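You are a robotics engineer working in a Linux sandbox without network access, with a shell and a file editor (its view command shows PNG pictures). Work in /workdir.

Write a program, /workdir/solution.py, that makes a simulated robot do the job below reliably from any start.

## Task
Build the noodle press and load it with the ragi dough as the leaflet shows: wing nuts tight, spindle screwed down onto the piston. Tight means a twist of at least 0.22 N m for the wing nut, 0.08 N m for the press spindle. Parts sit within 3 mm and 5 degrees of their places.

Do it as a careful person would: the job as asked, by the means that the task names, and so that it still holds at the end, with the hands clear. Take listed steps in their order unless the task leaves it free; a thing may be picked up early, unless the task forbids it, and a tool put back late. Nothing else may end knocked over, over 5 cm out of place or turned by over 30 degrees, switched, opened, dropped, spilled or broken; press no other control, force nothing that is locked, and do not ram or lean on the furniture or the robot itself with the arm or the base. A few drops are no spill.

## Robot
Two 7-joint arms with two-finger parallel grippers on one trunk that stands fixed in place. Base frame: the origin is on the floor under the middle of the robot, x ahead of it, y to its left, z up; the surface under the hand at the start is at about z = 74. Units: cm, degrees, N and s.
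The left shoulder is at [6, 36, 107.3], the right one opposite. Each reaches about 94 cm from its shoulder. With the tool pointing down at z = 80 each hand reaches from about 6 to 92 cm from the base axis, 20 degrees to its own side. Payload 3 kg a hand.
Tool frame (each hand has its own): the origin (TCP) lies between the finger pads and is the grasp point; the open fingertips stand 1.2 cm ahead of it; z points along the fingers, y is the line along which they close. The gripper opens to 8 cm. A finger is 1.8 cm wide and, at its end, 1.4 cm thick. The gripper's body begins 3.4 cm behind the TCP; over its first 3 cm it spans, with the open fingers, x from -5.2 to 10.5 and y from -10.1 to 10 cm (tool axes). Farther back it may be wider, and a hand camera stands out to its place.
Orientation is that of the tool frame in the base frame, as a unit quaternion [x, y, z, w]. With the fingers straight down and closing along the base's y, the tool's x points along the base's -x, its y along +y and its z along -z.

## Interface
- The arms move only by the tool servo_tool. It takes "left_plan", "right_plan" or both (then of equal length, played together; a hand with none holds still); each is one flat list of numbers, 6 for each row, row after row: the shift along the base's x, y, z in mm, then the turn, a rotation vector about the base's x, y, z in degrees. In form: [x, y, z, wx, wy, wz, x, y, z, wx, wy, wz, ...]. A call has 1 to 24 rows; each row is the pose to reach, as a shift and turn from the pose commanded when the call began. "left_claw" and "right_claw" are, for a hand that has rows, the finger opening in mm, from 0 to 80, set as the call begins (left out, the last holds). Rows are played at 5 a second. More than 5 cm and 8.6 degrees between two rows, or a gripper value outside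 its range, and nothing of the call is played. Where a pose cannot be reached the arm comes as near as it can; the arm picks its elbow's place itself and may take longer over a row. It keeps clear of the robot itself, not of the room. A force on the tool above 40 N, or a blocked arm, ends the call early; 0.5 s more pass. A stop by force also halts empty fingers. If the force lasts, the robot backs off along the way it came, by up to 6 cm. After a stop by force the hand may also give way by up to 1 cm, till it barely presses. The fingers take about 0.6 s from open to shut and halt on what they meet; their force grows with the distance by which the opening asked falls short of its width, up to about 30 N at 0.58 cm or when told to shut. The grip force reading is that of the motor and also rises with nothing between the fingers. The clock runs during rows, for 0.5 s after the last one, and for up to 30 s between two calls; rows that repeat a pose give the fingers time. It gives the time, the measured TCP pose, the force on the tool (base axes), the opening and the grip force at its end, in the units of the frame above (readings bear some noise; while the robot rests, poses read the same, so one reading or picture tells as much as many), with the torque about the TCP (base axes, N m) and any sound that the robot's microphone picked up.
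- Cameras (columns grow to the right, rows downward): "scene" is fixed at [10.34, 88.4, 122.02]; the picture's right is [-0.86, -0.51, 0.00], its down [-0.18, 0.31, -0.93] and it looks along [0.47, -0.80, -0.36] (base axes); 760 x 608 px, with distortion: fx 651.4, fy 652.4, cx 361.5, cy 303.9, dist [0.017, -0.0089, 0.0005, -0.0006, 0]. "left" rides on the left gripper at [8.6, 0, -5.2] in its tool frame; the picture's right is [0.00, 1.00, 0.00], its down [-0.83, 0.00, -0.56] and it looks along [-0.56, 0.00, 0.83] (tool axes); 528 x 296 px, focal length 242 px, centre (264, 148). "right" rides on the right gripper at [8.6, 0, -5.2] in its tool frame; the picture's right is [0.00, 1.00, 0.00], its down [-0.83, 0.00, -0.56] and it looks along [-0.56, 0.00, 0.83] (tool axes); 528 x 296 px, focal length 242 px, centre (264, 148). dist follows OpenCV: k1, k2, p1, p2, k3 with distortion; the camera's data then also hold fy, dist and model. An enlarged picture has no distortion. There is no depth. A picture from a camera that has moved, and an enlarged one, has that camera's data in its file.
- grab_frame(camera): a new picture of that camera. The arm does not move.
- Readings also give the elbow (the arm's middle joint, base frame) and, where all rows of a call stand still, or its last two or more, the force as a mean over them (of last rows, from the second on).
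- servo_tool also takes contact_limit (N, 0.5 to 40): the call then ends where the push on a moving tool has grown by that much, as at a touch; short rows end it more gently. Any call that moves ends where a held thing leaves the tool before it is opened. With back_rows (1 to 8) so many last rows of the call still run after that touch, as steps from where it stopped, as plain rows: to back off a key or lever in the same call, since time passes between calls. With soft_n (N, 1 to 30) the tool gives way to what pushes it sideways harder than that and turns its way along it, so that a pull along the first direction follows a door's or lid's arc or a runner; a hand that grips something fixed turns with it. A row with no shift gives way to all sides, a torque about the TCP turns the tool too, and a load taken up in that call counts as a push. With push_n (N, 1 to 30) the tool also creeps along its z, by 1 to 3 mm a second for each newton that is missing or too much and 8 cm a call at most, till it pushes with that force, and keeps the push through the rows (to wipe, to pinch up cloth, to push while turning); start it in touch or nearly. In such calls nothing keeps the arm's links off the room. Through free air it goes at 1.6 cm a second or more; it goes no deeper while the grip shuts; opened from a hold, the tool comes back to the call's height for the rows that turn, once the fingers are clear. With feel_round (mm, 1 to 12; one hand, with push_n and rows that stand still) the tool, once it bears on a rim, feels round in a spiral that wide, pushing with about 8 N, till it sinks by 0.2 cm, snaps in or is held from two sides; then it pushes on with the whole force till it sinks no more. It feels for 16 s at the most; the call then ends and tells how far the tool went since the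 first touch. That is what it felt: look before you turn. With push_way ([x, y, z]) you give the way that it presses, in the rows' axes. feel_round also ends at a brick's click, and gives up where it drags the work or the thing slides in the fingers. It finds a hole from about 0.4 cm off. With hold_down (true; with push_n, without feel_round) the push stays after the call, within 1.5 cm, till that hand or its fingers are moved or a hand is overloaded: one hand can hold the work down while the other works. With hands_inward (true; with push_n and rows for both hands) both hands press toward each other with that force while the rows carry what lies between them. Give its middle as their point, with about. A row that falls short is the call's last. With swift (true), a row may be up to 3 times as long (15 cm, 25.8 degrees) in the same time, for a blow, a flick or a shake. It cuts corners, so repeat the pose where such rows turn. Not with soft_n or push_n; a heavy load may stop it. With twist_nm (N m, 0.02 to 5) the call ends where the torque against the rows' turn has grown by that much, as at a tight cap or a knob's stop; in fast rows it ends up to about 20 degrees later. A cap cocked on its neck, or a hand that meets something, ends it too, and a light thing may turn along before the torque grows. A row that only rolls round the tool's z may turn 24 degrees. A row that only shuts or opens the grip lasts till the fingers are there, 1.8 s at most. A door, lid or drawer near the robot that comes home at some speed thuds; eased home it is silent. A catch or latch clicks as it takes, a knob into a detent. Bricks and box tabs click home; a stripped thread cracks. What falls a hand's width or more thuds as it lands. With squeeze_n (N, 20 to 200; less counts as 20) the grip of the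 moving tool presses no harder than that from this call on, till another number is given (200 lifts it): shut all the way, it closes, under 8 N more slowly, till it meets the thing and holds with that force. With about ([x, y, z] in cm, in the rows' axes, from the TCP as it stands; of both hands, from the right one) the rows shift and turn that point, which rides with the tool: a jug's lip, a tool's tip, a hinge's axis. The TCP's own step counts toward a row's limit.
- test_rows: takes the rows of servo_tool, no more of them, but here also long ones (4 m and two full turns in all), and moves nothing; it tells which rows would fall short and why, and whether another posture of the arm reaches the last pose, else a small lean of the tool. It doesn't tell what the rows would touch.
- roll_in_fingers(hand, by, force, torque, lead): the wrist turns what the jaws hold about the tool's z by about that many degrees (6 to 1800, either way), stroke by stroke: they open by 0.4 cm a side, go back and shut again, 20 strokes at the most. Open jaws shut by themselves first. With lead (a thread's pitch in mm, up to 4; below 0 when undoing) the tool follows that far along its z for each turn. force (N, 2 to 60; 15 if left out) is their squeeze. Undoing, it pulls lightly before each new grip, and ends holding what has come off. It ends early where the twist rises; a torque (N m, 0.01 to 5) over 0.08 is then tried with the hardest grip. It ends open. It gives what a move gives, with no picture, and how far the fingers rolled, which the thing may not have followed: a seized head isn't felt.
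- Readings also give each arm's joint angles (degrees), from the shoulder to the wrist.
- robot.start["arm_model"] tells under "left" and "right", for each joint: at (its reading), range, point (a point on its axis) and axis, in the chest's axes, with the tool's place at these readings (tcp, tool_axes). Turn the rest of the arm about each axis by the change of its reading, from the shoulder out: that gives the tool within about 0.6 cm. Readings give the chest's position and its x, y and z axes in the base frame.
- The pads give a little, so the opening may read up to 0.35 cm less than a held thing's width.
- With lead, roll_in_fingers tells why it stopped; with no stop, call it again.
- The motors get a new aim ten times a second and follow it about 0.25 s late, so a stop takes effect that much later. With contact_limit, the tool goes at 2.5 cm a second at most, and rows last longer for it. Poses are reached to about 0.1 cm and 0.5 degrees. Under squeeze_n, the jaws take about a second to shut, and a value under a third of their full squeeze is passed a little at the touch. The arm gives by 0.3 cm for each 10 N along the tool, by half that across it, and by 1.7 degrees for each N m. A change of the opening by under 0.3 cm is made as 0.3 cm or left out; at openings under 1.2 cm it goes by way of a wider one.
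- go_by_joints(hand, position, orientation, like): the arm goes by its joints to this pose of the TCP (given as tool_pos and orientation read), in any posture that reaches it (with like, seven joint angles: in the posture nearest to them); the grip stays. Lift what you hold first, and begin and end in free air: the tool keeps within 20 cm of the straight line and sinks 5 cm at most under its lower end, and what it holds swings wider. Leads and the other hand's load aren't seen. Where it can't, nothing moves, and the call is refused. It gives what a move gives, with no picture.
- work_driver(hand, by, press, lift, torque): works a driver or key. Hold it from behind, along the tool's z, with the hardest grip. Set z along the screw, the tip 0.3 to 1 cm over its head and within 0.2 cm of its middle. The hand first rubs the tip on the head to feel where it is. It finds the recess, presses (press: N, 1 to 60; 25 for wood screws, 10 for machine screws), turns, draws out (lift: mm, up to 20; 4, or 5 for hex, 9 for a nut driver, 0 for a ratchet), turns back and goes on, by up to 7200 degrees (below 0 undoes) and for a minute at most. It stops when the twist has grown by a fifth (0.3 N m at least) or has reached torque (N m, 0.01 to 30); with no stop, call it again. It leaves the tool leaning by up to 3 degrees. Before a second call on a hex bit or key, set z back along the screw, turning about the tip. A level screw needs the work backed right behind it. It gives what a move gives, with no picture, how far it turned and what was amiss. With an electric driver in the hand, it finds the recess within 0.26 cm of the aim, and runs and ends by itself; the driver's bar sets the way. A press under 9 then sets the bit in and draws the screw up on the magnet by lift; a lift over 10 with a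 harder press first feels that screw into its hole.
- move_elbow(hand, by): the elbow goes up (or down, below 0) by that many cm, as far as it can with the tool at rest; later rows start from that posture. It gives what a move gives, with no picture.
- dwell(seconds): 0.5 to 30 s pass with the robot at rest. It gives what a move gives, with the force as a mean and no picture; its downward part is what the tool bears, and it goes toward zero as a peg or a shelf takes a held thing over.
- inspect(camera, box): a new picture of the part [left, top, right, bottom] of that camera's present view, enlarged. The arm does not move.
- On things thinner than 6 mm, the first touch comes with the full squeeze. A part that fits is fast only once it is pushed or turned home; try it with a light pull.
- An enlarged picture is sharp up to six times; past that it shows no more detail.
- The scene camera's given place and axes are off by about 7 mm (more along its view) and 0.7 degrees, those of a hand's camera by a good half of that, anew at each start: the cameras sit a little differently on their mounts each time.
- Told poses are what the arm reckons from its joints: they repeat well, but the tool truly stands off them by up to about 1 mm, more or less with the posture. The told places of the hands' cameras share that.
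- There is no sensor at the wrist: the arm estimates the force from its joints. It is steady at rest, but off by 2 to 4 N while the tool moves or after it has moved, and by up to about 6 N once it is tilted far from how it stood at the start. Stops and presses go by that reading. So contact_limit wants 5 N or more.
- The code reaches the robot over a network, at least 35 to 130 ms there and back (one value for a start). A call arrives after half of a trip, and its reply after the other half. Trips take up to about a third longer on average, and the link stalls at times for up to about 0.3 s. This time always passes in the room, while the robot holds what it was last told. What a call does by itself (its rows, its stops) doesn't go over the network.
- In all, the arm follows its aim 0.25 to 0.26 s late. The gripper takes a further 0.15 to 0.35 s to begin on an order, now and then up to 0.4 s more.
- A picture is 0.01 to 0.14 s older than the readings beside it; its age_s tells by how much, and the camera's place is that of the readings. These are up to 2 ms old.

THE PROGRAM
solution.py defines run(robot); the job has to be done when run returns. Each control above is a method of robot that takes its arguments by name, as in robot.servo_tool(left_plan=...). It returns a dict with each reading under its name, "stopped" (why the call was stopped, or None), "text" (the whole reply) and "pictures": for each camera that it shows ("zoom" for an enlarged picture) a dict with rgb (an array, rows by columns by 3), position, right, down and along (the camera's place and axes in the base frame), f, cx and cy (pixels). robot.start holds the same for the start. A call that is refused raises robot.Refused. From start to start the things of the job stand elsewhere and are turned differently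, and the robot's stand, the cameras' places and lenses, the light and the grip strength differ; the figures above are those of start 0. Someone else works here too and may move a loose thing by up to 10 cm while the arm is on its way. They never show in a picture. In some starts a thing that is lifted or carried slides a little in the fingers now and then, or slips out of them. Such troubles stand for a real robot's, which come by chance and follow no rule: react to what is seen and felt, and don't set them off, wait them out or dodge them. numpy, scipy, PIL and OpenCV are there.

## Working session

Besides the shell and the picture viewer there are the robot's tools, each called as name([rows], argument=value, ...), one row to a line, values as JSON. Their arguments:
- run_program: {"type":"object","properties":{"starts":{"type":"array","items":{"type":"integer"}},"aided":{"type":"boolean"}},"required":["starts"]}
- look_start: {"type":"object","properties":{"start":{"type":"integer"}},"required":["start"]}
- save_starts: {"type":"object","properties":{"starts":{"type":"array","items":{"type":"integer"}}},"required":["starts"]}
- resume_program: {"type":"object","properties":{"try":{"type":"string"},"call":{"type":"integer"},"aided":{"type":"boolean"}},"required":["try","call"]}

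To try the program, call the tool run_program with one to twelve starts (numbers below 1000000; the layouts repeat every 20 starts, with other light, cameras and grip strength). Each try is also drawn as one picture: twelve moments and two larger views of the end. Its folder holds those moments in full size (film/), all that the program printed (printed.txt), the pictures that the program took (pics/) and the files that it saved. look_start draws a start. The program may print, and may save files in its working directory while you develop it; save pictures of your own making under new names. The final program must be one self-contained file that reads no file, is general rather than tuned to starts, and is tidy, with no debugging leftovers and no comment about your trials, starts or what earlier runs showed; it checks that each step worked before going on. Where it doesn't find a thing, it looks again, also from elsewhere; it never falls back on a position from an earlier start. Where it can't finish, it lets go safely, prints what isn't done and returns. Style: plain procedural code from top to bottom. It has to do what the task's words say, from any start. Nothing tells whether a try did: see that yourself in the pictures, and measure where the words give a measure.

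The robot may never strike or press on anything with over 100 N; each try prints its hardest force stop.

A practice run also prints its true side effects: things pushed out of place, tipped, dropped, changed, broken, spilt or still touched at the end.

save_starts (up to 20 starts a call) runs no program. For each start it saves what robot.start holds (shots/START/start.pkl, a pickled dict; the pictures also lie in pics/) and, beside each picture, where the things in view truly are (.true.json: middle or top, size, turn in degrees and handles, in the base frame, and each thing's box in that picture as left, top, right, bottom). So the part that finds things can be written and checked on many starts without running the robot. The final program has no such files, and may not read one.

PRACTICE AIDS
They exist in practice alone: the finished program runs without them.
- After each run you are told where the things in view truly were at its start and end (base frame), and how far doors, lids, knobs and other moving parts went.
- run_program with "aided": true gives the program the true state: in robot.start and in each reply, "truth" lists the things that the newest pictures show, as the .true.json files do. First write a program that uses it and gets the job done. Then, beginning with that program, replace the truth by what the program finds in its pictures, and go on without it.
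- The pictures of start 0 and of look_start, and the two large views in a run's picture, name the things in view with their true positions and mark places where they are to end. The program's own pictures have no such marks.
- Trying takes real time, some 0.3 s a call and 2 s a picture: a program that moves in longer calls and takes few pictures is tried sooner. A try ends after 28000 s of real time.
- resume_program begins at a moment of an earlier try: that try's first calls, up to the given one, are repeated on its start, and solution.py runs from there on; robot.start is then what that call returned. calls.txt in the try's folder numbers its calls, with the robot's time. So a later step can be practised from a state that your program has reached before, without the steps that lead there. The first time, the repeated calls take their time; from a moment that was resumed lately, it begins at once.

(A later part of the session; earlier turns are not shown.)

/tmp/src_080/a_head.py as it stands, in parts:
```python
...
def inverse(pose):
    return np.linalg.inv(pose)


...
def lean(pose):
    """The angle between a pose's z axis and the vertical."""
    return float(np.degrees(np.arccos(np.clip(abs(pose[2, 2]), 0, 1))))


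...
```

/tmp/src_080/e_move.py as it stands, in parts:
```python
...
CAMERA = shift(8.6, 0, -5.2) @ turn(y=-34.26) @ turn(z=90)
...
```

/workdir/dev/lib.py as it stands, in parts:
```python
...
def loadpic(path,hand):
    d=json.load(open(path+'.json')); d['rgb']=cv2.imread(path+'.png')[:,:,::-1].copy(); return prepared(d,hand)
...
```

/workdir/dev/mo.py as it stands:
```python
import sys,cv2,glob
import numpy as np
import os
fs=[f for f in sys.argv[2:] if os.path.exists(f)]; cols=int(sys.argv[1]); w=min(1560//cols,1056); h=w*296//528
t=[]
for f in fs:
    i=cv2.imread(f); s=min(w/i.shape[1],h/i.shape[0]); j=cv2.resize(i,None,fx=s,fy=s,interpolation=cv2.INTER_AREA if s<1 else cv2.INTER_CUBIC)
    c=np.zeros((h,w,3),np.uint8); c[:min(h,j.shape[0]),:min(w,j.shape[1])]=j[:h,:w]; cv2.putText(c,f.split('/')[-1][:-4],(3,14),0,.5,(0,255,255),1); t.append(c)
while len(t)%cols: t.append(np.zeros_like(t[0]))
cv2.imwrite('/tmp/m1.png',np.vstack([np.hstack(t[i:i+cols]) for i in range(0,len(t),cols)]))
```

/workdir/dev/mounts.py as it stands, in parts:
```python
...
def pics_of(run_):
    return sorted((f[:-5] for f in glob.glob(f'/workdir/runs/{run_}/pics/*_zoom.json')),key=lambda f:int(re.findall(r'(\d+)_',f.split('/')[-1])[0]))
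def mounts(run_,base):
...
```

run_program(starts=[212,213,214,215,216,217,218,219,220,221,222,223])

```text
start 212: the program ran to its end; ended at 1569 s after 1080 calls; force stops 0; side effects: none; picture: runs/080_start212/film.png
truly, at the start (base frame, cm): press base middle [47.0, 16.3, 82.0], turned 80.0 degrees; steel noodle dish middle [38.2, 35.0, 75.2], turned -28.0 degrees; barrel cradle middle [59.0, 39.5, 75.8], turned -58.0 degrees; head plate middle [62.6, 63.0, 75.0], turned 31.0 degrees; press barrel middle [50.1, -21.1, 77.0], turned -83.0 degrees; noodle die middle [70.5, -12.3, 74.6], turned 129.0 degrees; ragi dough middle [37.5, -1.6, 75.9], turned -100.0 degrees; brass piston middle [66.1, 3.6, 75.6], turned -5.0 degrees; black press leg middle [58.6, -4.3, 76.7], turned -44.0 degrees; steel press sleeve middle [46.9, 0.2, 77.1], turned 160.0 degrees; black press leg middle [55.7, 2.7, 76.7], turned 33.0 degrees; steel press sleeve middle [64.3, 22.6, 77.1], turned -126.0 degrees; black press leg middle [62.9, -15.7, 76.7], turned -63.0 degrees; steel press sleeve middle [69.0, 21.0, 77.1], turned 2.0 degrees; wing nut middle [68.8, 11.2, 74.9], turned -148.0 degrees; wing nut middle [33.1, 24.7, 74.9], turned -143.0 degrees
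truly, at the end (base frame, cm): press base middle [47.0, 16.3, 82.0], turned 80.0 degrees; steel noodle dish middle [46.9, 16.3, 77.0], turned -144.0 degrees; barrel cradle middle [48.0, 17.7, 81.7], turned -40.0 degrees; head plate middle [48.0, 17.7, 89.3], turned -40.0 degrees; press barrel middle [46.9, 16.3, 83.9], turned -48.0 degrees; brass piston middle [47.0, 16.3, 86.1], turned 2.0 degrees; black press leg middle [40.3, 17.5, 78.5], turned -36.0 degrees; steel press sleeve middle [51.3, 21.6, 85.2], turned -168.0 degrees; black press leg middle [49.2, 10.0, 78.5], turned 28.0 degrees; steel press sleeve middle [49.3, 9.9, 85.2], turned -126.0 degrees; black press leg middle [51.4, 21.5, 78.5], turned -23.0 degrees; steel press sleeve middle [40.3, 17.6, 85.2], turned -6.0 degrees; wing nut middle [40.3, 17.6, 90.2], turned -11.0 degrees; wing nut middle [49.3, 9.9, 90.1], turned 158.0 degrees; wing nut middle [51.4, 21.5, 90.1], turned -9.0 degrees; press spindle middle [46.9, 16.4, 92.1], turned 50.0 degrees
The press is built and loaded.

start 213: the program ran to its end; ended at 1843 s after 1168 calls; force stops 0; side effects: none; picture: runs/080_start213/film.png
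truly, at the start (base frame, cm): press base middle [56.3, 16.1, 82.0], turned -90.0 degrees; steel noodle dish middle [39.8, 18.9, 75.2], turned -12.0 degrees; barrel cradle middle [67.2, 36.9, 75.8], turned -94.0 degrees; head plate middle [61.3, 62.2, 75.0], turned -53.0 degrees; press barrel middle [64.6, -28.2, 77.0], turned 151.0 degrees; noodle die middle [67.1, -6.3, 74.6], turned -50.0 degrees; ragi dough middle [46.3, 0.8, 75.9], turned -98.0 degrees; brass piston middle [55.2, -20.9, 75.6], turned 154.0 degrees; black press leg middle [38.1, 7.9, 76.7], turned -106.0 degrees; steel press sleeve middle [45.8, -27.3, 77.1], turned -141.0 degrees; black press leg middle [54.4, 2.9, 76.7], turned 155.0 degrees; steel press sleeve middle [70.7, 7.2, 77.1], turned -96.0 degrees; black press leg middle [53.4, -7.3, 76.7], turned -93.0 degrees; steel press sleeve middle [72.6, -17.5, 77.1], turned -64.0 degrees; wing nut middle [62.1, 2.7, 74.9], turned 14.0 degrees; wing nut middle [66.1, -13.1, 74.9], turned -10.0 degrees
truly, at the end (base frame, cm): press base middle [56.0, 16.8, 82.0], turned -88.0 degrees; steel noodle dish middle [56.1, 16.9, 77.0], turned 16.0 degrees; barrel cradle middle [55.1, 18.3, 81.7], turned 32.0 degrees; head plate middle [57.6, 16.9, 89.3], turned -88.0 degrees; press barrel middle [56.0, 16.8, 83.9], turned -148.0 degrees; brass piston middle [56.0, 16.9, 86.1], turned -161.0 degrees; black press leg middle [62.7, 17.1, 78.5], turned -72.0 degrees; steel press sleeve middle [62.8, 17.1, 85.2], turned -92.0 degrees; black press leg middle [52.8, 10.8, 78.5], turned 153.0 degrees; black press leg middle [52.4, 22.6, 78.5], turned -66.0 degrees; steel press sleeve middle [52.4, 22.6, 85.2], turned -32.0 degrees; wing nut middle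 [52.8, 10.8, 90.2], turned -69.0 degrees; wing nut middle [62.8, 17.1, 90.1], turned -8.0 degrees; wing nut middle [52.4, 22.6, 90.1], turned 174.0 degrees; press spindle middle [55.9, 16.9, 92.1], turned 54.0 degrees; spindle block middle [41.5, 40.0, 76.0], turned -99.0 degrees
The press is built and loaded.

start 214: the program ran to its end; ended at 1655 s after 1066 calls; force stops 0; side effects: none; picture: runs/080_start214/film.png
truly, at the start (base frame, cm): press base middle [59.3, 1.4, 82.0], turned -90.0 degrees; steel noodle dish middle [47.5, 19.8, 75.2], turned 10.0 degrees; barrel cradle middle [64.4, 23.4, 75.8], turned -59.0 degrees; head plate middle [64.3, 44.1, 75.0], turned -109.0 degrees; press barrel middle [70.3, -29.7, 77.0], turned -66.0 degrees; noodle die middle [49.8, -34.1, 74.6], turned 171.0 degrees; ragi dough middle [45.1, -15.3, 75.9], turned -95.0 degrees; brass piston middle [44.6, -6.1, 75.6], turned -113.0 degrees; black press leg middle [38.4, 12.7, 76.7], turned -126.0 degrees; steel press sleeve middle [64.7, -15.9, 77.1], turned -107.0 degrees; black press leg middle [48.1, -27.8, 76.7], turned -91.0 degrees; steel press sleeve middle [55.8, -16.6, 77.1], turned -15.0 degrees; black press leg middle [47.3, -23.0, 76.7], turned -134.0 degrees; steel press sleeve middle [54.1, -25.6, 77.1], turned 48.0 degrees; wing nut middle [36.3, -3.8, 74.9], turned 96.0 degrees; wing nut middle [71.5, 4.2, 74.9], turned -110.0 degrees
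truly, at the end (base frame, cm): press base middle [59.3, 1.4, 82.0], turned -91.0 degrees; steel noodle dish middle [59.3, 1.4, 77.0], turned 56.0 degrees; barrel cradle middle [61.0, 1.4, 81.7], turned -91.0 degrees; head plate middle [58.5, -0.1, 89.3], turned 150.0 degrees; press barrel middle [59.4, 1.5, 83.9], turned -7.0 degrees; brass piston middle [59.5, 1.6, 86.1], turned -99.0 degrees; black press leg middle [55.9, -4.5, 78.5], turned -150.0 degrees; steel press sleeve middle [56.1, 7.3, 85.2], turned -78.0 degrees; black press leg middle [66.1, 1.2, 78.5], turned -125.0 degrees; steel press sleeve middle [55.9, -4.5, 85.2], turned -16.0 degrees; black press leg middle [56.0, 7.3, 78.5], turned -108.0 degrees; steel press sleeve middle [66.2, 1.2, 85.2], turned 64.0 degrees; wing nut middle [66.1, 1.3, 90.1], turned -48.0 degrees; wing nut middle [56.0, 7.3, 90.2], turned 166.0 degrees; wing nut middle [55.9, -4.5, 90.1], turned 131.0 degrees; press spindle middle [59.3, 1.4, 92.1], turned 43.0 degrees
The press is built and loaded.

start 215: the program ran to its end; ended at 1471 s after 988 calls; force stops 0; side effects: none; picture: runs/080_start215/film.png
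truly, at the start (base frame, cm): press base middle [53.4, 19.5, 82.0], turned -92.0 degrees; steel noodle dish middle [40.9, 42.6, 75.2], turned 94.0 degrees; barrel cradle middle [59.8, 38.4, 75.8], turned -86.0 degrees; head plate middle [66.7, 60.5, 75.0], turned -61.0 degrees; press barrel middle [59.7, -24.1, 77.0], turned 142.0 degrees; noodle die middle [34.6, 11.3, 74.6], turned -55.0 degrees; ragi dough middle [35.9, -0.7, 75.9], turned -82.0 degrees; brass piston middle [47.8, -6.5, 75.6], turned -1.0 degrees; black press leg middle [43.7, -14.0, 76.7], turned -171.0 degrees; steel press sleeve middle [46.7, -0.7, 77.1], turned 15.0 degrees; black press leg middle [61.7, -16.1, 76.7], turned 62.0 degrees; steel press sleeve middle [60.5, -5.0, 77.1], turned -102.0 degrees; black press leg middle [57.7, 3.0, 76.7], turned 93.0 degrees; steel press sleeve middle [40.7, 19.5, 77.1], turned -129.0 degrees; wing nut middle [37.2, -16.4, 74.9], turned 62.0 degrees; wing nut middle [35.3, 20.9, 74.9], turned -177.0 degrees
truly, at the end (base frame, cm): press base middle [53.4, 19.5, 82.0], turned -92.0 degrees; steel noodle dish middle [53.3, 19.7, 77.0], turned 34.0 degrees; barrel cradle middle [55.1, 19.5, 81.7], turned -92.0 degrees; head plate middle [55.2, 19.5, 89.3], turned -92.0 degrees; press barrel middle [53.4, 19.6, 83.9], turned -174.0 degrees; brass piston middle [53.5, 19.6, 86.1], turned 24.0 degrees; black press leg middle [60.2, 19.3, 78.5], turned -138.0 degrees; steel press sleeve middle [50.3, 25.5, 85.2], turned 40.0 degrees; black press leg middle [50.2, 25.6, 78.5], turned 103.0 degrees; steel press sleeve middle [60.2, 19.3, 85.2], turned -81.0 degrees; black press leg middle [49.8, 13.8, 78.5], turned 91.0 degrees; steel press sleeve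 middle [49.8, 13.8, 85.2], turned -140.0 degrees; wing nut middle [60.2, 19.3, 90.2], turned -179.0 degrees; wing nut middle [49.8, 13.8, 90.1], turned -28.0 degrees; wing nut middle [50.2, 25.5, 90.1], turned 179.0 degrees; press spindle middle [53.5, 19.5, 92.1], turned 55.0 degrees
The press is built and loaded.

start 216: the program ran to its end; ended at 1599 s after 1077 calls; force stops 0; side effects: none; picture: runs/080_start216/film.png
truly, at the start (base frame, cm): press base middle [52.6, 18.3, 82.0], turned -90.0 degrees; steel noodle dish middle [38.0, 34.1, 75.2], turned -89.0 degrees; barrel cradle middle [60.5, 36.9, 75.8], turned -97.0 degrees; head plate middle [74.8, 58.7, 75.0], turned 114.0 degrees; press barrel middle [71.4, -10.4, 77.0], turned 169.0 degrees; noodle die middle [47.7, -18.0, 74.6], turned -87.0 degrees; ragi dough middle [39.5, -1.5, 75.9], turned -98.0 degrees; brass piston middle [50.3, 0.6, 75.6], turned 85.0 degrees; black press leg middle [40.3, 21.5, 76.7], turned -86.0 degrees; steel press sleeve middle [59.4, 4.4, 77.1], turned -17.0 degrees; black press leg middle [37.1, -19.5, 76.7], turned -44.0 degrees; steel press sleeve middle [40.9, 12.4, 77.1], turned 104.0 degrees; black press leg middle [35.9, 19.8, 76.7], turned -87.0 degrees; steel press sleeve middle [47.6, -10.0, 77.1], turned -134.0 degrees; wing nut middle [62.1, -22.7, 74.9], turned 98.0 degrees; wing nut middle [31.8, 6.9, 74.9], turned 91.0 degrees
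truly, at the end (base frame, cm): press base middle [52.6, 18.3, 82.0], turned -90.0 degrees; steel noodle dish middle [52.5, 18.2, 77.0], turned -104.0 degrees; barrel cradle middle [54.2, 18.3, 81.7], turned -90.0 degrees; head plate middle [51.7, 19.8, 89.3], turned 30.0 degrees; press barrel middle [52.5, 18.4, 83.9], turned -147.0 degrees; brass piston middle [52.6, 18.3, 86.1], turned 84.0 degrees; black press leg middle [49.1, 12.5, 78.5], turned -89.0 degrees; steel press sleeve middle [49.2, 24.3, 85.2], turned -15.0 degrees; black press leg middle [59.3, 18.3, 78.5], turned 6.0 degrees; steel press sleeve middle [49.1, 12.5, 85.2], turned 95.0 degrees; black press leg middle [49.2, 24.2, 78.5], turned -88.0 degrees; steel press sleeve middle [59.4, 18.3, 85.2], turned -102.0 degrees; wing nut middle [59.4, 18.3, 90.2], turned -4.0 degrees; wing nut middle [49.2, 24.2, 90.1], turned 178.0 degrees; wing nut middle [49.1, 12.5, 90.1], turned -27.0 degrees; press spindle middle [52.5, 18.3, 92.1], turned -127.0 degrees
The press is built and loaded.

start 217: the program ran to its end; ended at 1723 s after 1146 calls; force stops 0; side effects: none; picture: runs/080_start217/film.png
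truly, at the start (base frame, cm): press base middle [59.9, 14.3, 82.0], turned -87.0 degrees; steel noodle dish middle [41.0, 28.4, 75.2], turned -61.0 degrees; barrel cradle middle [65.5, 34.7, 75.8], turned -69.0 degrees; head plate middle [72.1, 63.5, 75.0], turned 75.0 degrees; press barrel middle [75.5, -18.4, 77.0], turned -122.0 degrees; noodle die middle [60.0, -26.1, 74.6], turned 55.0 degrees; ragi dough middle [41.0, 0.7, 75.9], turned -106.0 degrees; brass piston middle [48.8, -14.6, 75.6], turned -42.0 degrees; black press leg middle [36.0, -10.3, 76.7], turned -91.0 degrees; steel press sleeve middle [52.2, 0.0, 77.1], turned -119.0 degrees; black press leg middle [36.5, 16.4, 76.7], turned -169.0 degrees; steel press sleeve middle [47.0, 9.6, 77.1], turned 129.0 degrees; black press leg middle [54.0, -7.0, 76.7], turned -85.0 degrees; steel press sleeve middle [71.7, 1.5, 77.1], turned 27.0 degrees; wing nut middle [64.2, 0.5, 74.9], turned 159.0 degrees; wing nut middle [61.1, -8.8, 74.9], turned 132.0 degrees
truly, at the end (base frame, cm): press base middle [59.9, 14.4, 82.0], turned -87.0 degrees; steel noodle dish middle [59.8, 14.2, 77.0], turned -38.0 degrees; barrel cradle middle [61.5, 14.5, 81.7], turned -87.0 degrees; head plate middle [58.9, 15.9, 89.3], turned 33.0 degrees; press barrel middle [59.8, 14.3, 83.9], turned -76.0 degrees; brass piston middle [59.8, 14.3, 86.1], turned -19.0 degrees; black press leg middle [66.7, 14.8, 78.5], turned -47.0 degrees; steel press sleeve middle [66.6, 14.7, 85.2], turned -69.0 degrees; black press leg middle [56.8, 8.4, 78.5], turned -164.0 degrees; steel press sleeve middle [56.8, 8.3, 85.2], turned 131.0 degrees; black press leg middle [56.1, 20.0, 78.5], turned -49.0 degrees; steel press sleeve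 middle [56.2, 20.0, 85.2], turned 35.0 degrees; wing nut middle [56.8, 8.3, 90.1], turned -41.0 degrees; wing nut middle [66.7, 14.7, 90.1], turned 6.0 degrees; wing nut middle [56.2, 20.1, 90.1], turned 176.0 degrees; press spindle middle [59.8, 14.4, 92.1], turned 53.0 degrees
The press is built and loaded.

start 218: the program ran to its end; ended at 1717 s after 1167 calls; force stops 0; side effects: none; picture: runs/080_start218/film.png
truly, at the start (base frame, cm): press base middle [48.7, 8.5, 82.0], turned -90.0 degrees; steel noodle dish middle [43.1, 30.1, 75.2], turned -84.0 degrees; barrel cradle middle [59.3, 29.5, 75.8], turned -93.0 degrees; head plate middle [76.8, 50.6, 75.0], turned -27.0 degrees; press barrel middle [56.5, -20.6, 77.0], turned 14.0 degrees; noodle die middle [62.6, -0.9, 74.6], turned 79.0 degrees; ragi dough middle [44.3, -6.7, 75.9], turned -83.0 degrees; brass piston middle [48.3, -17.1, 75.6], turned -180.0 degrees; black press leg middle [36.4, 5.5, 76.7], turned 124.0 degrees; steel press sleeve middle [66.5, 16.9, 77.1], turned 32.0 degrees; black press leg middle [35.8, -6.0, 76.7], turned -2.0 degrees; steel press sleeve middle [67.7, -11.1, 77.1], turned -168.0 degrees; black press leg middle [31.0, -3.0, 76.7], turned -23.0 degrees; steel press sleeve middle [56.0, -3.6, 77.1], turned -8.0 degrees; wing nut middle [35.3, 17.5, 74.9], turned 3.0 degrees; wing nut middle [78.6, -16.7, 74.9], turned -127.0 degrees
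truly, at the end (base frame, cm): press base middle [48.7, 8.5, 82.0], turned -91.0 degrees; steel noodle dish middle [48.7, 8.5, 77.0], turned 166.0 degrees; barrel cradle middle [50.3, 8.5, 81.7], turned -91.0 degrees; head plate middle [50.3, 8.5, 89.3], turned -91.0 degrees; press barrel middle [48.6, 8.5, 83.9], turned 59.0 degrees; brass piston middle [48.7, 8.5, 86.1], turned -167.0 degrees; black press leg middle [45.1, 2.7, 78.5], turned 150.0 degrees; steel press sleeve middle [45.4, 14.5, 85.2], turned 25.0 degrees; black press leg middle [45.3, 14.5, 78.5], turned 6.0 degrees; steel press sleeve middle [55.5, 8.3, 85.2], turned -141.0 degrees; black press leg middle [55.4, 8.4, 78.5], turned -4.0 degrees; steel press sleeve middle [45.1, 2.7, 85.2], turned -64.0 degrees; wing nut middle [45.1, 2.7, 90.1], turned 142.0 degrees; wing nut middle [45.4, 14.5, 90.1], turned 164.0 degrees; wing nut middle [55.5, 8.4, 90.1], turned -49.0 degrees; press spindle middle [48.6, 8.6, 92.1], turned 41.0 degrees
The press is built and loaded.

start 219: the program ran to its end; ended at 1686 s after 1078 calls; force stops 0; side effects: none; picture: runs/080_start219/film.png
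truly, at the start (base frame, cm): press base middle [53.0, 10.0, 82.0], turned -90.0 degrees; steel noodle dish middle [36.5, 33.5, 75.2], turned 5.0 degrees; barrel cradle middle [61.7, 30.4, 75.8], turned -69.0 degrees; head plate middle [70.8, 51.3, 75.0], turned -18.0 degrees; press barrel middle [67.5, -32.2, 77.0], turned -100.0 degrees; noodle die middle [45.8, -32.1, 74.6], turned 93.0 degrees; ragi dough middle [40.1, -11.6, 75.9], turned -96.0 degrees; brass piston middle [47.1, 25.8, 75.6], turned 53.0 degrees; black press leg middle [40.7, 7.2, 76.7], turned -129.0 degrees; steel press sleeve middle [60.3, -31.7, 77.1], turned 120.0 degrees; black press leg middle [31.5, -20.2, 76.7], turned -116.0 degrees; steel press sleeve middle [69.2, 5.8, 77.1], turned -149.0 degrees; black press leg middle [31.7, 7.3, 76.7], turned -50.0 degrees; steel press sleeve middle [52.6, -3.3, 77.1], turned 107.0 degrees; wing nut middle [53.1, -8.7, 74.9], turned 132.0 degrees; wing nut middle [38.5, 0.4, 74.9], turned -37.0 degrees
truly, at the end (base frame, cm): press base middle [53.0, 10.0, 82.0], turned -91.0 degrees; steel noodle dish middle [53.0, 10.0, 77.0], turned -27.0 degrees; barrel cradle middle [54.7, 10.0, 81.7], turned -91.0 degrees; head plate middle [54.7, 10.0, 89.3], turned -91.0 degrees; press barrel middle [53.0, 10.0, 83.9], turned -41.0 degrees; brass piston middle [53.0, 10.0, 86.1], turned 55.0 degrees; black press leg middle [49.5, 4.2, 78.5], turned -112.0 degrees; steel press sleeve middle [59.8, 9.9, 85.2], turned 164.0 degrees; black press leg middle [59.8, 9.9, 78.5], turned -87.0 degrees; steel press sleeve middle [49.6, 16.0, 85.2], turned 179.0 degrees; black press leg middle [49.7, 15.9, 78.5], turned -70.0 degrees; steel press sleeve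 middle [49.5, 4.1, 85.2], turned 77.0 degrees; wing nut middle [49.7, 15.9, 90.1], turned 169.0 degrees; wing nut middle [49.5, 4.1, 90.1], turned 146.0 degrees; wing nut middle [59.8, 9.9, 90.2], turned -33.0 degrees; press spindle middle [53.0, 10.0, 92.1], turned -135.0 degrees
The press is built and loaded.

start 220: the program ran to its end; ended at 840 s after 546 calls; force stops 0; side effects: none; picture: runs/080_start220/film.png
truly, at the start (base frame, cm): press base middle [61.5, 4.5, 82.0], turned -84.0 degrees; steel noodle dish middle [54.8, 21.5, 75.2], turned -91.0 degrees; barrel cradle middle [71.0, 23.2, 75.8], turned -90.0 degrees; head plate middle [83.1, 43.0, 75.0], turned -24.0 degrees; press barrel middle [46.3, -35.7, 77.0], turned 74.0 degrees; noodle die middle [57.8, -36.4, 74.6], turned 49.0 degrees; ragi dough middle [50.9, -19.5, 75.9], turned -99.0 degrees; brass piston middle [60.9, -17.4, 75.6], turned -152.0 degrees; black press leg middle [77.7, -21.4, 76.7], turned 113.0 degrees; steel press sleeve middle [75.3, 12.3, 77.1], turned 64.0 degrees; black press leg middle [42.7, -24.5, 76.7], turned 101.0 degrees; steel press sleeve middle [47.0, -2.2, 77.1], turned 84.0 degrees; black press leg middle [78.0, -39.9, 76.7], turned 31.0 degrees; steel press sleeve middle [61.2, -25.6, 77.1], turned 66.0 degrees; wing nut middle [76.9, -28.3, 74.9], turned 93.0 degrees; wing nut middle [47.0, 3.8, 74.9], turned -50.0 degrees
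truly, at the end (base frame, cm): press base middle [61.5, 4.6, 82.0], turned -84.0 degrees; steel noodle dish middle [61.5, 4.6, 77.0], turned -136.0 degrees; barrel cradle middle [60.8, 3.1, 81.7], turned 156.0 degrees; head plate middle [83.1, 43.0, 75.0], turned -24.0 degrees; press barrel middle [46.3, -35.7, 77.0], turned 74.0 degrees; noodle die middle [57.8, -36.4, 74.6], turned 49.0 degrees; ragi dough middle [50.9, -19.5, 75.9], turned -99.0 degrees; brass piston middle [60.9, -17.4, 75.6], turned -152.0 degrees; black press leg middle [58.7, -1.7, 78.5], turned 142.0 degrees; steel press sleeve middle [75.3, 12.3, 77.1], turned 64.0 degrees; black press leg middle [57.4, 10.1, 78.5], turned 131.0 degrees; steel press sleeve middle [47.0, -2.2, 77.1], turned 84.0 degrees; black press leg middle [68.2, 5.3, 78.5], turned 72.0 degrees; steel press sleeve middle [61.2, -25.6, 77.1], turned 66.0 degrees; wing nut middle [76.9, -28.3, 74.9], turned 93.0 degrees; wing nut middle [47.0, 3.8, 74.9], turned -50.0 degrees
Not done: cradle, barrel, die, dough, piston, sleeve, sleeve, sleeve, head plate, wing nut, wing nut, wing nut, spindle

start 221: the program ran to its end; ended at 1603 s after 1102 calls; force stops 0; side effects: none; picture: runs/080_start221/film.png
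truly, at the start (base frame, cm): press base middle [58.3, 9.6, 82.0], turned -90.0 degrees; steel noodle dish middle [39.7, 9.7, 75.2], turned 136.0 degrees; barrel cradle middle [68.1, 28.3, 75.8], turned -99.0 degrees; head plate middle [79.6, 46.1, 75.0], turned 2.0 degrees; press barrel middle [67.4, -18.2, 77.0], turned -121.0 degrees; noodle die middle [56.3, -32.1, 74.6], turned -39.0 degrees; ragi dough middle [43.3, -10.4, 75.9], turned -70.0 degrees; brass piston middle [42.2, -24.2, 75.6], turned -169.0 degrees; black press leg middle [37.1, -0.3, 76.7], turned 18.0 degrees; steel press sleeve middle [74.9, -11.2, 77.1], turned -157.0 degrees; black press leg middle [63.9, -25.6, 76.7], turned -169.0 degrees; steel press sleeve middle [58.5, -13.2, 77.1], turned -2.0 degrees; black press leg middle [67.9, -10.2, 76.7], turned 82.0 degrees; steel press sleeve middle [70.2, 8.4, 77.1], turned 103.0 degrees; wing nut middle [47.2, 25.8, 74.9], turned -103.0 degrees; wing nut middle [75.6, -20.1, 74.9], turned -21.0 degrees
truly, at the end (base frame, cm): press base middle [58.2, 9.5, 82.0], turned -91.0 degrees; steel noodle dish middle [58.3, 9.5, 77.0], turned 167.0 degrees; barrel cradle middle [60.0, 9.5, 81.7], turned -91.0 degrees; head plate middle [57.4, 11.0, 89.3], turned 29.0 degrees; press barrel middle [58.2, 9.4, 83.9], turned -78.0 degrees; brass piston middle [58.2, 9.3, 86.1], turned -138.0 degrees; black press leg middle [54.7, 3.7, 78.5], turned 34.0 degrees; steel press sleeve middle [54.9, 15.5, 85.2], turned -137.0 degrees; black press leg middle [65.1, 9.5, 78.5], turned -145.0 degrees; steel press sleeve middle [65.1, 9.5, 85.2], turned 28.0 degrees; black press leg middle [54.9, 15.5, 78.5], turned 83.0 degrees; steel press sleeve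 middle [54.8, 3.7, 85.2], turned 114.0 degrees; wing nut middle [54.8, 3.7, 90.2], turned 150.0 degrees; wing nut middle [65.0, 9.5, 90.2], turned 173.0 degrees; wing nut middle [54.9, 15.5, 90.1], turned -55.0 degrees; press spindle middle [58.2, 9.5, 92.1], turned 48.0 degrees
The press is built and loaded.

start 222: the program ran to its end; ended at 4590 s after 3026 calls; force stops 0; side effects: none; picture: runs/080_start222/film.png
truly, at the start (base frame, cm): press base middle [52.3, 19.9, 82.0], turned -90.0 degrees; steel noodle dish middle [32.3, 31.4, 75.2], turned 77.0 degrees; barrel cradle middle [56.8, 39.6, 75.8], turned -76.0 degrees; head plate middle [61.9, 59.7, 75.0], turned -46.0 degrees; press barrel middle [72.2, -12.4, 77.0], turned 3.0 degrees; noodle die middle [55.3, 2.3, 74.6], turned 144.0 degrees; ragi dough middle [31.4, 7.3, 75.9], turned -82.0 degrees; brass piston middle [44.5, 1.1, 75.6], turned -48.0 degrees; black press leg middle [56.5, -13.3, 76.7], turned -85.0 degrees; steel press sleeve middle [32.2, 22.1, 77.1], turned -171.0 degrees; black press leg middle [58.5, -4.1, 76.7], turned -168.0 degrees; steel press sleeve middle [37.1, -10.8, 77.1], turned -25.0 degrees; black press leg middle [49.8, -16.3, 76.7], turned -94.0 degrees; steel press sleeve middle [40.3, -6.3, 77.1], turned 86.0 degrees; wing nut middle [44.4, 33.7, 74.9], turned 49.0 degrees; wing nut middle [42.1, -15.9, 74.9], turned 41.0 degrees
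truly, at the end (base frame, cm): press base middle [52.3, 19.9, 82.0], turned -90.0 degrees; steel noodle dish middle [52.2, 20.0, 77.0], turned -40.0 degrees; barrel cradle middle [54.0, 19.9, 81.7], turned -90.0 degrees; head plate middle [61.9, 59.7, 75.0], turned -46.0 degrees; press barrel middle [52.4, 20.0, 83.9], turned 32.0 degrees; noodle die middle [52.4, 19.9, 81.8], turned 162.0 degrees; ragi dough middle [52.2, 20.0, 82.9], turned -49.0 degrees; brass piston middle [44.5, 1.1, 75.6], turned -48.0 degrees; black press leg middle [48.9, 25.7, 78.5], turned -51.0 degrees; steel press sleeve middle [32.2, 22.1, 77.1], turned -171.0 degrees; black press leg middle [48.9, 14.0, 78.5], turned -164.0 degrees; steel press sleeve middle [37.1, -10.8, 77.1], turned -25.0 degrees; black press leg middle [59.1, 19.9, 78.5], turned -64.0 degrees; steel press sleeve middle [40.3, -6.3, 77.1], turned 86.0 degrees; wing nut middle [44.4, 33.7, 74.9], turned 49.0 degrees; wing nut middle [42.1, -15.9, 74.9], turned 41.0 degrees
Not done: dough, piston, sleeve, sleeve, sleeve, head plate, wing nut, wing nut, wing nut, spindle

start 223: the program ran to its end; ended at 1619 s after 1085 calls; force stops 0; side effects: none; picture: runs/080_start223/film.png
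truly, at the start (base frame, cm): press base middle [46.2, 8.8, 82.0], turned -89.0 degrees; steel noodle dish middle [39.6, 24.8, 75.2], turned 8.0 degrees; barrel cradle middle [56.0, 31.5, 75.8], turned -80.0 degrees; head plate middle [68.0, 50.1, 75.0], turned 26.0 degrees; press barrel middle [34.8, -20.7, 77.0], turned -18.0 degrees; noodle die middle [43.3, -8.6, 74.6], turned -71.0 degrees; ragi dough middle [33.5, -10.0, 75.9], turned -90.0 degrees; brass piston middle [68.0, -25.6, 75.6], turned -158.0 degrees; black press leg middle [61.3, -6.8, 76.7], turned -98.0 degrees; steel press sleeve middle [27.3, 1.5, 77.1], turned -88.0 degrees; black press leg middle [68.0, -12.7, 76.7], turned 173.0 degrees; steel press sleeve middle [42.3, -27.8, 77.1], turned 29.0 degrees; black press leg middle [31.6, 1.9, 76.7], turned -22.0 degrees; steel press sleeve middle [55.6, -7.6, 77.1], turned -71.0 degrees; wing nut middle [63.8, 4.0, 74.9], turned -67.0 degrees; wing nut middle [33.4, -2.6, 74.9], turned -10.0 degrees
truly, at the end (base frame, cm): press base middle [46.2, 8.8, 82.0], turned -90.0 degrees; steel noodle dish middle [46.1, 8.8, 77.0], turned 39.0 degrees; barrel cradle middle [47.8, 8.8, 81.7], turned -90.0 degrees; head plate middle [45.3, 10.3, 89.3], turned 30.0 degrees; press barrel middle [46.2, 8.9, 83.9], turned 11.0 degrees; brass piston middle [46.1, 8.8, 86.1], turned -125.0 degrees; black press leg middle [42.8, 14.7, 78.5], turned -85.0 degrees; steel press sleeve middle [42.7, 2.9, 85.2], turned -78.0 degrees; black press leg middle [52.9, 8.8, 78.5], turned -170.0 degrees; steel press sleeve middle [53.0, 8.8, 85.2], turned 65.0 degrees; black press leg middle [42.8, 2.9, 78.5], turned -9.0 degrees; steel press sleeve middle [42.8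, 14.7, 85.2], turned -61.0 degrees; wing nut middle [42.8, 14.7, 90.1], turned -25.0 degrees; wing nut middle [42.8, 2.9, 90.1], turned -30.0 degrees; wing nut middle [53.0, 8.8, 90.1], turned -39.0 degrees; press spindle middle [46.1, 8.8, 92.1], turned 40.0 degrees
The press is built and loaded.
```

```bash
cd /workdir; python - <<'E'
import json,glob,re,numpy as np
exec(open('/workdir/dev/lib.py').read()); exec(open('/workdir/dev/mounts.py').read())
for run_,lo,hi in (('080_start220',40,90),('080_start222',60,130)):
    fs=pics_of(run_); print(run_,len(fs))
    for f in fs[lo:hi]:
        p=loadpic(f,'left'); fr=p['told']@inverse(CAMERA); print(f.split('/')[-1][:-5],fr[:3,3].round(1),'%.0f'%lean(fr),end=' | ')
    print()
E
```

```text
080_start220 138
181 [68.2  5.1 96.5] 1 | 184 [68.2  5.1 96.5] 1 | 190 [68.2  5.1 94.9] 1 | 200 [ 42.7 -24.4  86.1] 0 | 202 [ 42.6 -24.5  81.5] 0 | 206 [ 42.7 -24.5  79. ] 0 | 208 [ 42.6 -24.5  82. ] 0 | 212 [57.4 10.1 96.5] 1 | 214 [57.4 10.1 96.5] 1 | 221 [57.4 10.1 94.9] 1 | 231 [ 77.7 -21.5  86. ] 0 | 233 [ 77.7 -21.5  81.5] 0 | 236 [ 77.7 -21.5  79. ] 0 | 238 [ 77.8 -21.5  81.9] 0 | 241 [58.6 -1.8 96.5] 1 | 243 [58.6 -1.8 96.5] 1 | 250 [58.6 -1.8 95. ] 0 | 260 [66.  24.1 83.7] 1 | 262 [66.  24.  79.3] 1 | 265 [66.  24.1 76.7] 0 | 267 [66.  24.2 79.7] 0 | 270 [63.5  7.2 92.9] 1 | 273 [63.5  7.2 92.9] 1 | 289 [63.6  7.3 93.3] 1 | 291 [63.6  7.3 93.3] 1 | 305 [63.6  7.3 93.3] 1 | 307 [63.6  7.3 93.3] 1 | 325 [ 49.3  11.4 112.4] 4 | 328 [ 45.4   0.2 111.1] 0 | 333 [ 56.9  20.6 111.1] 1 | 337 [ 59.8   5.6 103.2] 22 | 340 [ 51.3   0.8 101.2] 4 | 343 [ 59.5  15.3 101.2] 4 | 346 [48.8 11.8 99.4] 4 | 354 [ 34.1  -0.  111.9] 34 | 357 [ 43.2  -0.1 113.2] 20 | 360 [ 48.6  -0.1 114.5] 9 | 363 [ 50.7  -0.  116.3] 3 | 368 [ 50.8 -28.1 116.2] 3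 | 371 [ 48.6 -28.1 114.6] 9 | 375 [ 43.3 -28.1 113.2] 20 | 378 [ 34.2 -28.1 112. ] 34 | 383 [ 34.1  56.  112. ] 34 | 388 [ 43.2  56.  113.3] 20 | 391 [ 48.5  56.  114.6] 9 | 394 [ 50.7  56.  116.4] 3 | 399 [ 50.7  28.  116.3] 2 | 403 [ 48.5  28.  114.6] 9 | 406 [ 43.1  28.1 113.3] 20 | 409 [ 34.1  28.1 112. ] 34 | 
080_start222 784
278 [53.  23.1 93. ] 0 | 280 [53.  23.1 93. ] 0 | 287 [52.9 23.1 95. ] 0 | 296 [ 72.  -12.8  86.7] 0 | 299 [ 72.1 -12.7  82.2] 0 | 302 [ 72.1 -12.7  79.7] 0 | 304 [ 72.  -12.7  82.7] 0 | 308 [52.1 19.8 89.3] 0 | 310 [52.1 19.8 89.3] 0 | 317 [52.3 19.6 94.9] 0 | 326 [55.3  2.2 82.4] 0 | 328 [55.4  2.3 77.9] 0 | 331 [55.5  2.2 75.4] 0 | 334 [55.5  2.3 78.4] 0 | 337 [52.4 19.8 90. ] 2 | 339 [52.4 19.8 90. ] 2 | 343 [52.3 20.  88.4] 2 | 356 [52.5 20.  95. ] 2 | 364 [31.2  7.1 83.9] 0 | 366 [31.6  7.2 79.4] 0 | 376 [31.6  7.1 76.9] 0 | 378 [31.5  7.1 79.8] 0 | 382 [52.3 20.  91.1] 0 | 384 [52.3 20.  91.1] 0 | 388 [52.3 19.9 88.3] 0 | 399 [52.4 20.  95. ] 0 | 402 [ 55.3  18.8 100.3] 31 | 405 [ 49.3  18.2 100.2] 9 | 409 [ 51.   23.1 100.2] 9 | 412 [ 39.2  24.5 112.4] 4 | 415 [ 37.3  12.7 111.1] 0 | 420 [ 44.9  34.9 111.2] 1 | 421 [ 44.9  34.9 111.2] 1 | 424 [ 55.2  18.7 100.2] 31 | 427 [ 49.2  18.1 100.2] 9 | 431 [ 50.9  23.1 100.2] 9 | 434 [ 50.3  20.5 103.3] 22 | 437 [ 42.8  14.3 101.2] 4 | 440 [ 48.3  30.  101.2] 4 | 443 [38.5 24.8 99.4] 4 | 451 [ 34.2  -0.1 111.9] 34 | 454 [ 43.2  -0.1 113.2] 20 | 457 [ 48.6  -0.1 114.6] 10 | 460 [ 50.8  -0.  116.3] 3 | 465 [ 50.8 -28.1 116.2] 2 | 468 [ 48.6 -28.  114.6] 10 | 471 [ 43.2 -28.1 113.3] 21 | 475 [ 34.1 -28.1 112. ] 34 | 480 [ 34.  56. 112.] 34 | 485 [ 43.1  56.  113.3] 20 | 488 [ 48.6  56.  114.6] 9 | 491 [ 50.7  56.1 116.3] 2 | 496 [ 50.7  28.1 116.3] 2 | 499 [ 48.5  28.1 114.6] 10 | 502 [ 43.2  28.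  113.3] 21 | 505 [ 34.1  28.1 112. ] 35 | 511 [ 43.8   2.1 103.3] 22 | 514 [ 34.4  -0.8 101.2] 5 | 517 [ 45.6  11.6 101.2] 4 | 520 [34.4 10.5 99.4] 4 | 523 [ 50.3  20.6 103.2] 22 | 527 [ 42.9  14.4 101.1] 4 | 530 [ 48.3  30.1 101.2] 4 | 533 [38.4 24.7 99.4] 4 | 536 [ 53.   39.1 103.2] 22 | 539 [ 48.5  30.5 101.2] 4 | 542 [ 47.5  47.1 101.2] 4 | 548 [40.5 38.2 99.4] 4 | 553 [ 30.    8.6 103.2] 22 | 558 [ 20.3   7.  101.3] 4 | 
```

View /workdir/runs/080_start213/film.png

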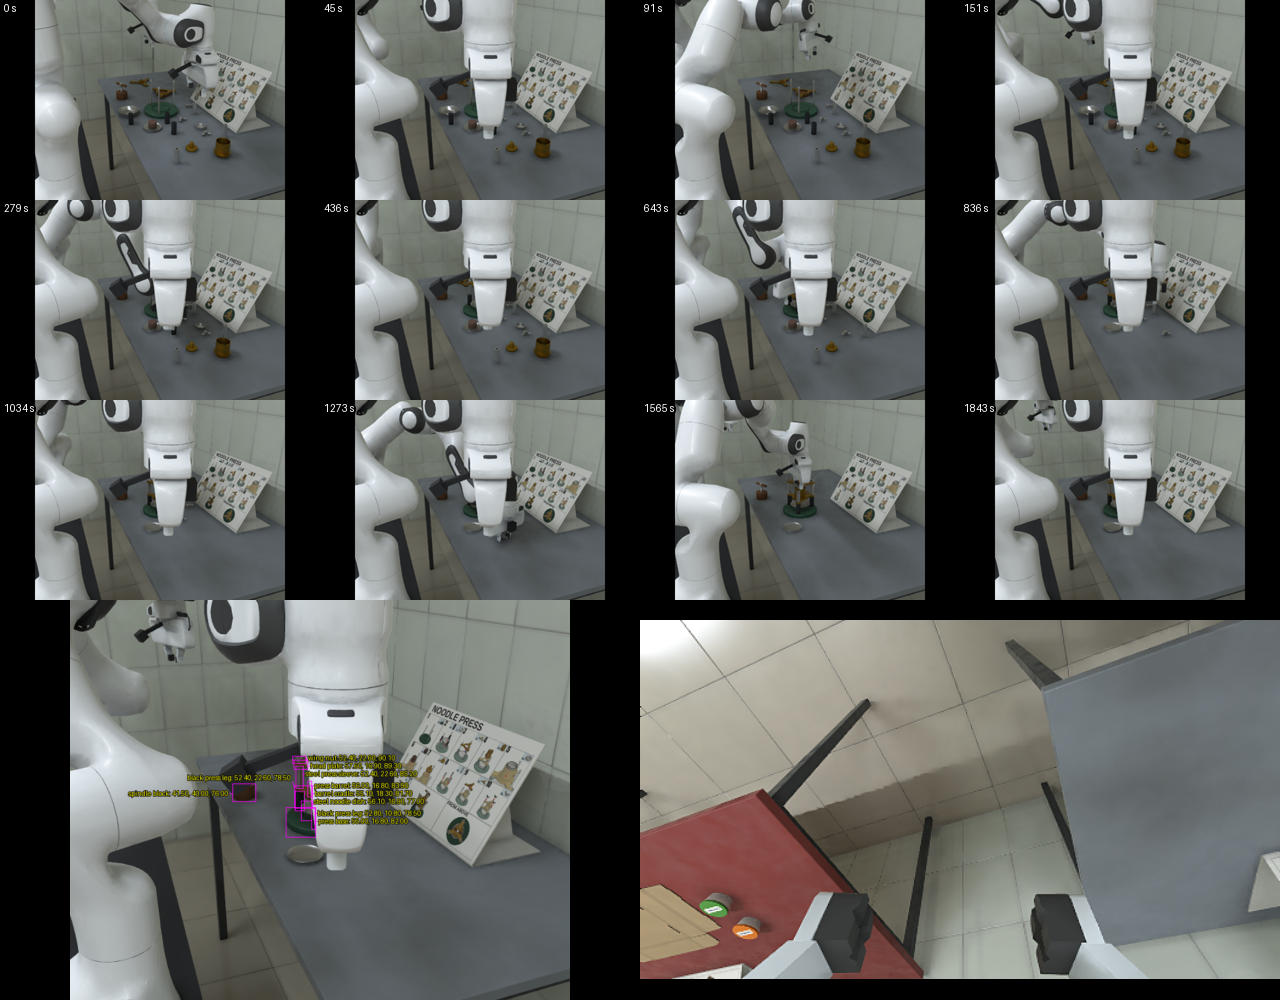

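```bash
cd /workdir && P=runs/080_start220/pics; Q=runs/080_start222/pics; L=$(ls runs/080_start213/pics/*_left.png runs/080_start213/pics/*_right.png | grep -v 000_ | sort -t/ -k4 -n | tail -2); python dev/mo.py 3 $P/267_zoom.png $P/270_zoom.png $P/273_zoom.png $P/289_zoom.png $P/305_zoom.png $P/337_zoom.png $Q/388_zoom.png $Q/399_zoom.png $Q/402_zoom.png $Q/405_zoom.png $Q/409_zoom.png $Q/427_zoom.png $L $(ls runs/080_start213/film/*1565* 2>/dev/null | head -1); ls runs/080_start213/film; sed -n 245,330p runs/080_start220/calls.txt | awk '{printf "%s:%s:%s ",$1,$2,substr($4,1,3)}'
```

```text
00_0s.png
01_45s.png
02_91s.png
03_151s.png
04_279s.png
05_436s.png
06_643s.png
07_836s.png
08_1034s.png
09_1273s.png
10_1565s.png
11_1843s.png
245:392.0:ser 246:395.7:ser 247:399.3:ser 248:400.3:ser 249:401.9:ser 250:403.0:ser 251:403.1:ins 252:403.3:gra 253:403.4:ins 254:404.6:ser 255:407.4:ser 256:411.1:ser 257:414.7:ser 258:418.3:ser 259:419.3:ser 260:422.9:ser 261:426.6:ser 262:430.2:ser 263:431.2:ser 264:432.9:ser 265:433.9:ser 266:434.0:ins 267:434.2:gra 268:434.3:ins 269:435.5:ser 270:438.3:ser 271:441.9:ser 272:445.5:ser 273:449.2:ser 274:450.2:ser 275:453.8:ser 276:457.4:ser 277:461.1:ser 278:462.1:ser 279:465.0:ser 280:466.6:ser 281:468.1:ser 282:470.5:ser 283:471.5:ser 284:471.6:ins 285:474.1:ser 286:475.1:ser 287:475.3:ins 288:476.3:ser 289:479.8:go_ 290:481.1:ser 291:482.1:ser 292:482.2:ins 293:486.4:ser 294:487.4:ser 295:487.5:ins 296:490.2:ser 297:491.2:ser 298:491.3:ins 299:495.2:ser 300:496.2:ser 301:496.4:ins 302:498.8:ser 303:499.8:ser 304:500.0:ins 305:509.9:ser 306:513.4:go_ 307:514.4:ser 308:518.6:go_ 309:521.2:ser 310:522.2:ser 311:522.4:ins 312:524.0:ser 313:525.0:ser 314:525.1:ins 315:526.6:ser 316:527.6:ser 317:527.7:ins 318:529.2:ser 319:530.2:ser 320:530.3:ins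 321:531.4:ser 322:533.5:go_ 323:534.9:ser 324:536.0:ser 325:536.1:ins 326:537.6:ser 327:538.6:ser 328:538.7:ins 329:540.1:ser 330:541.2:ser 
```

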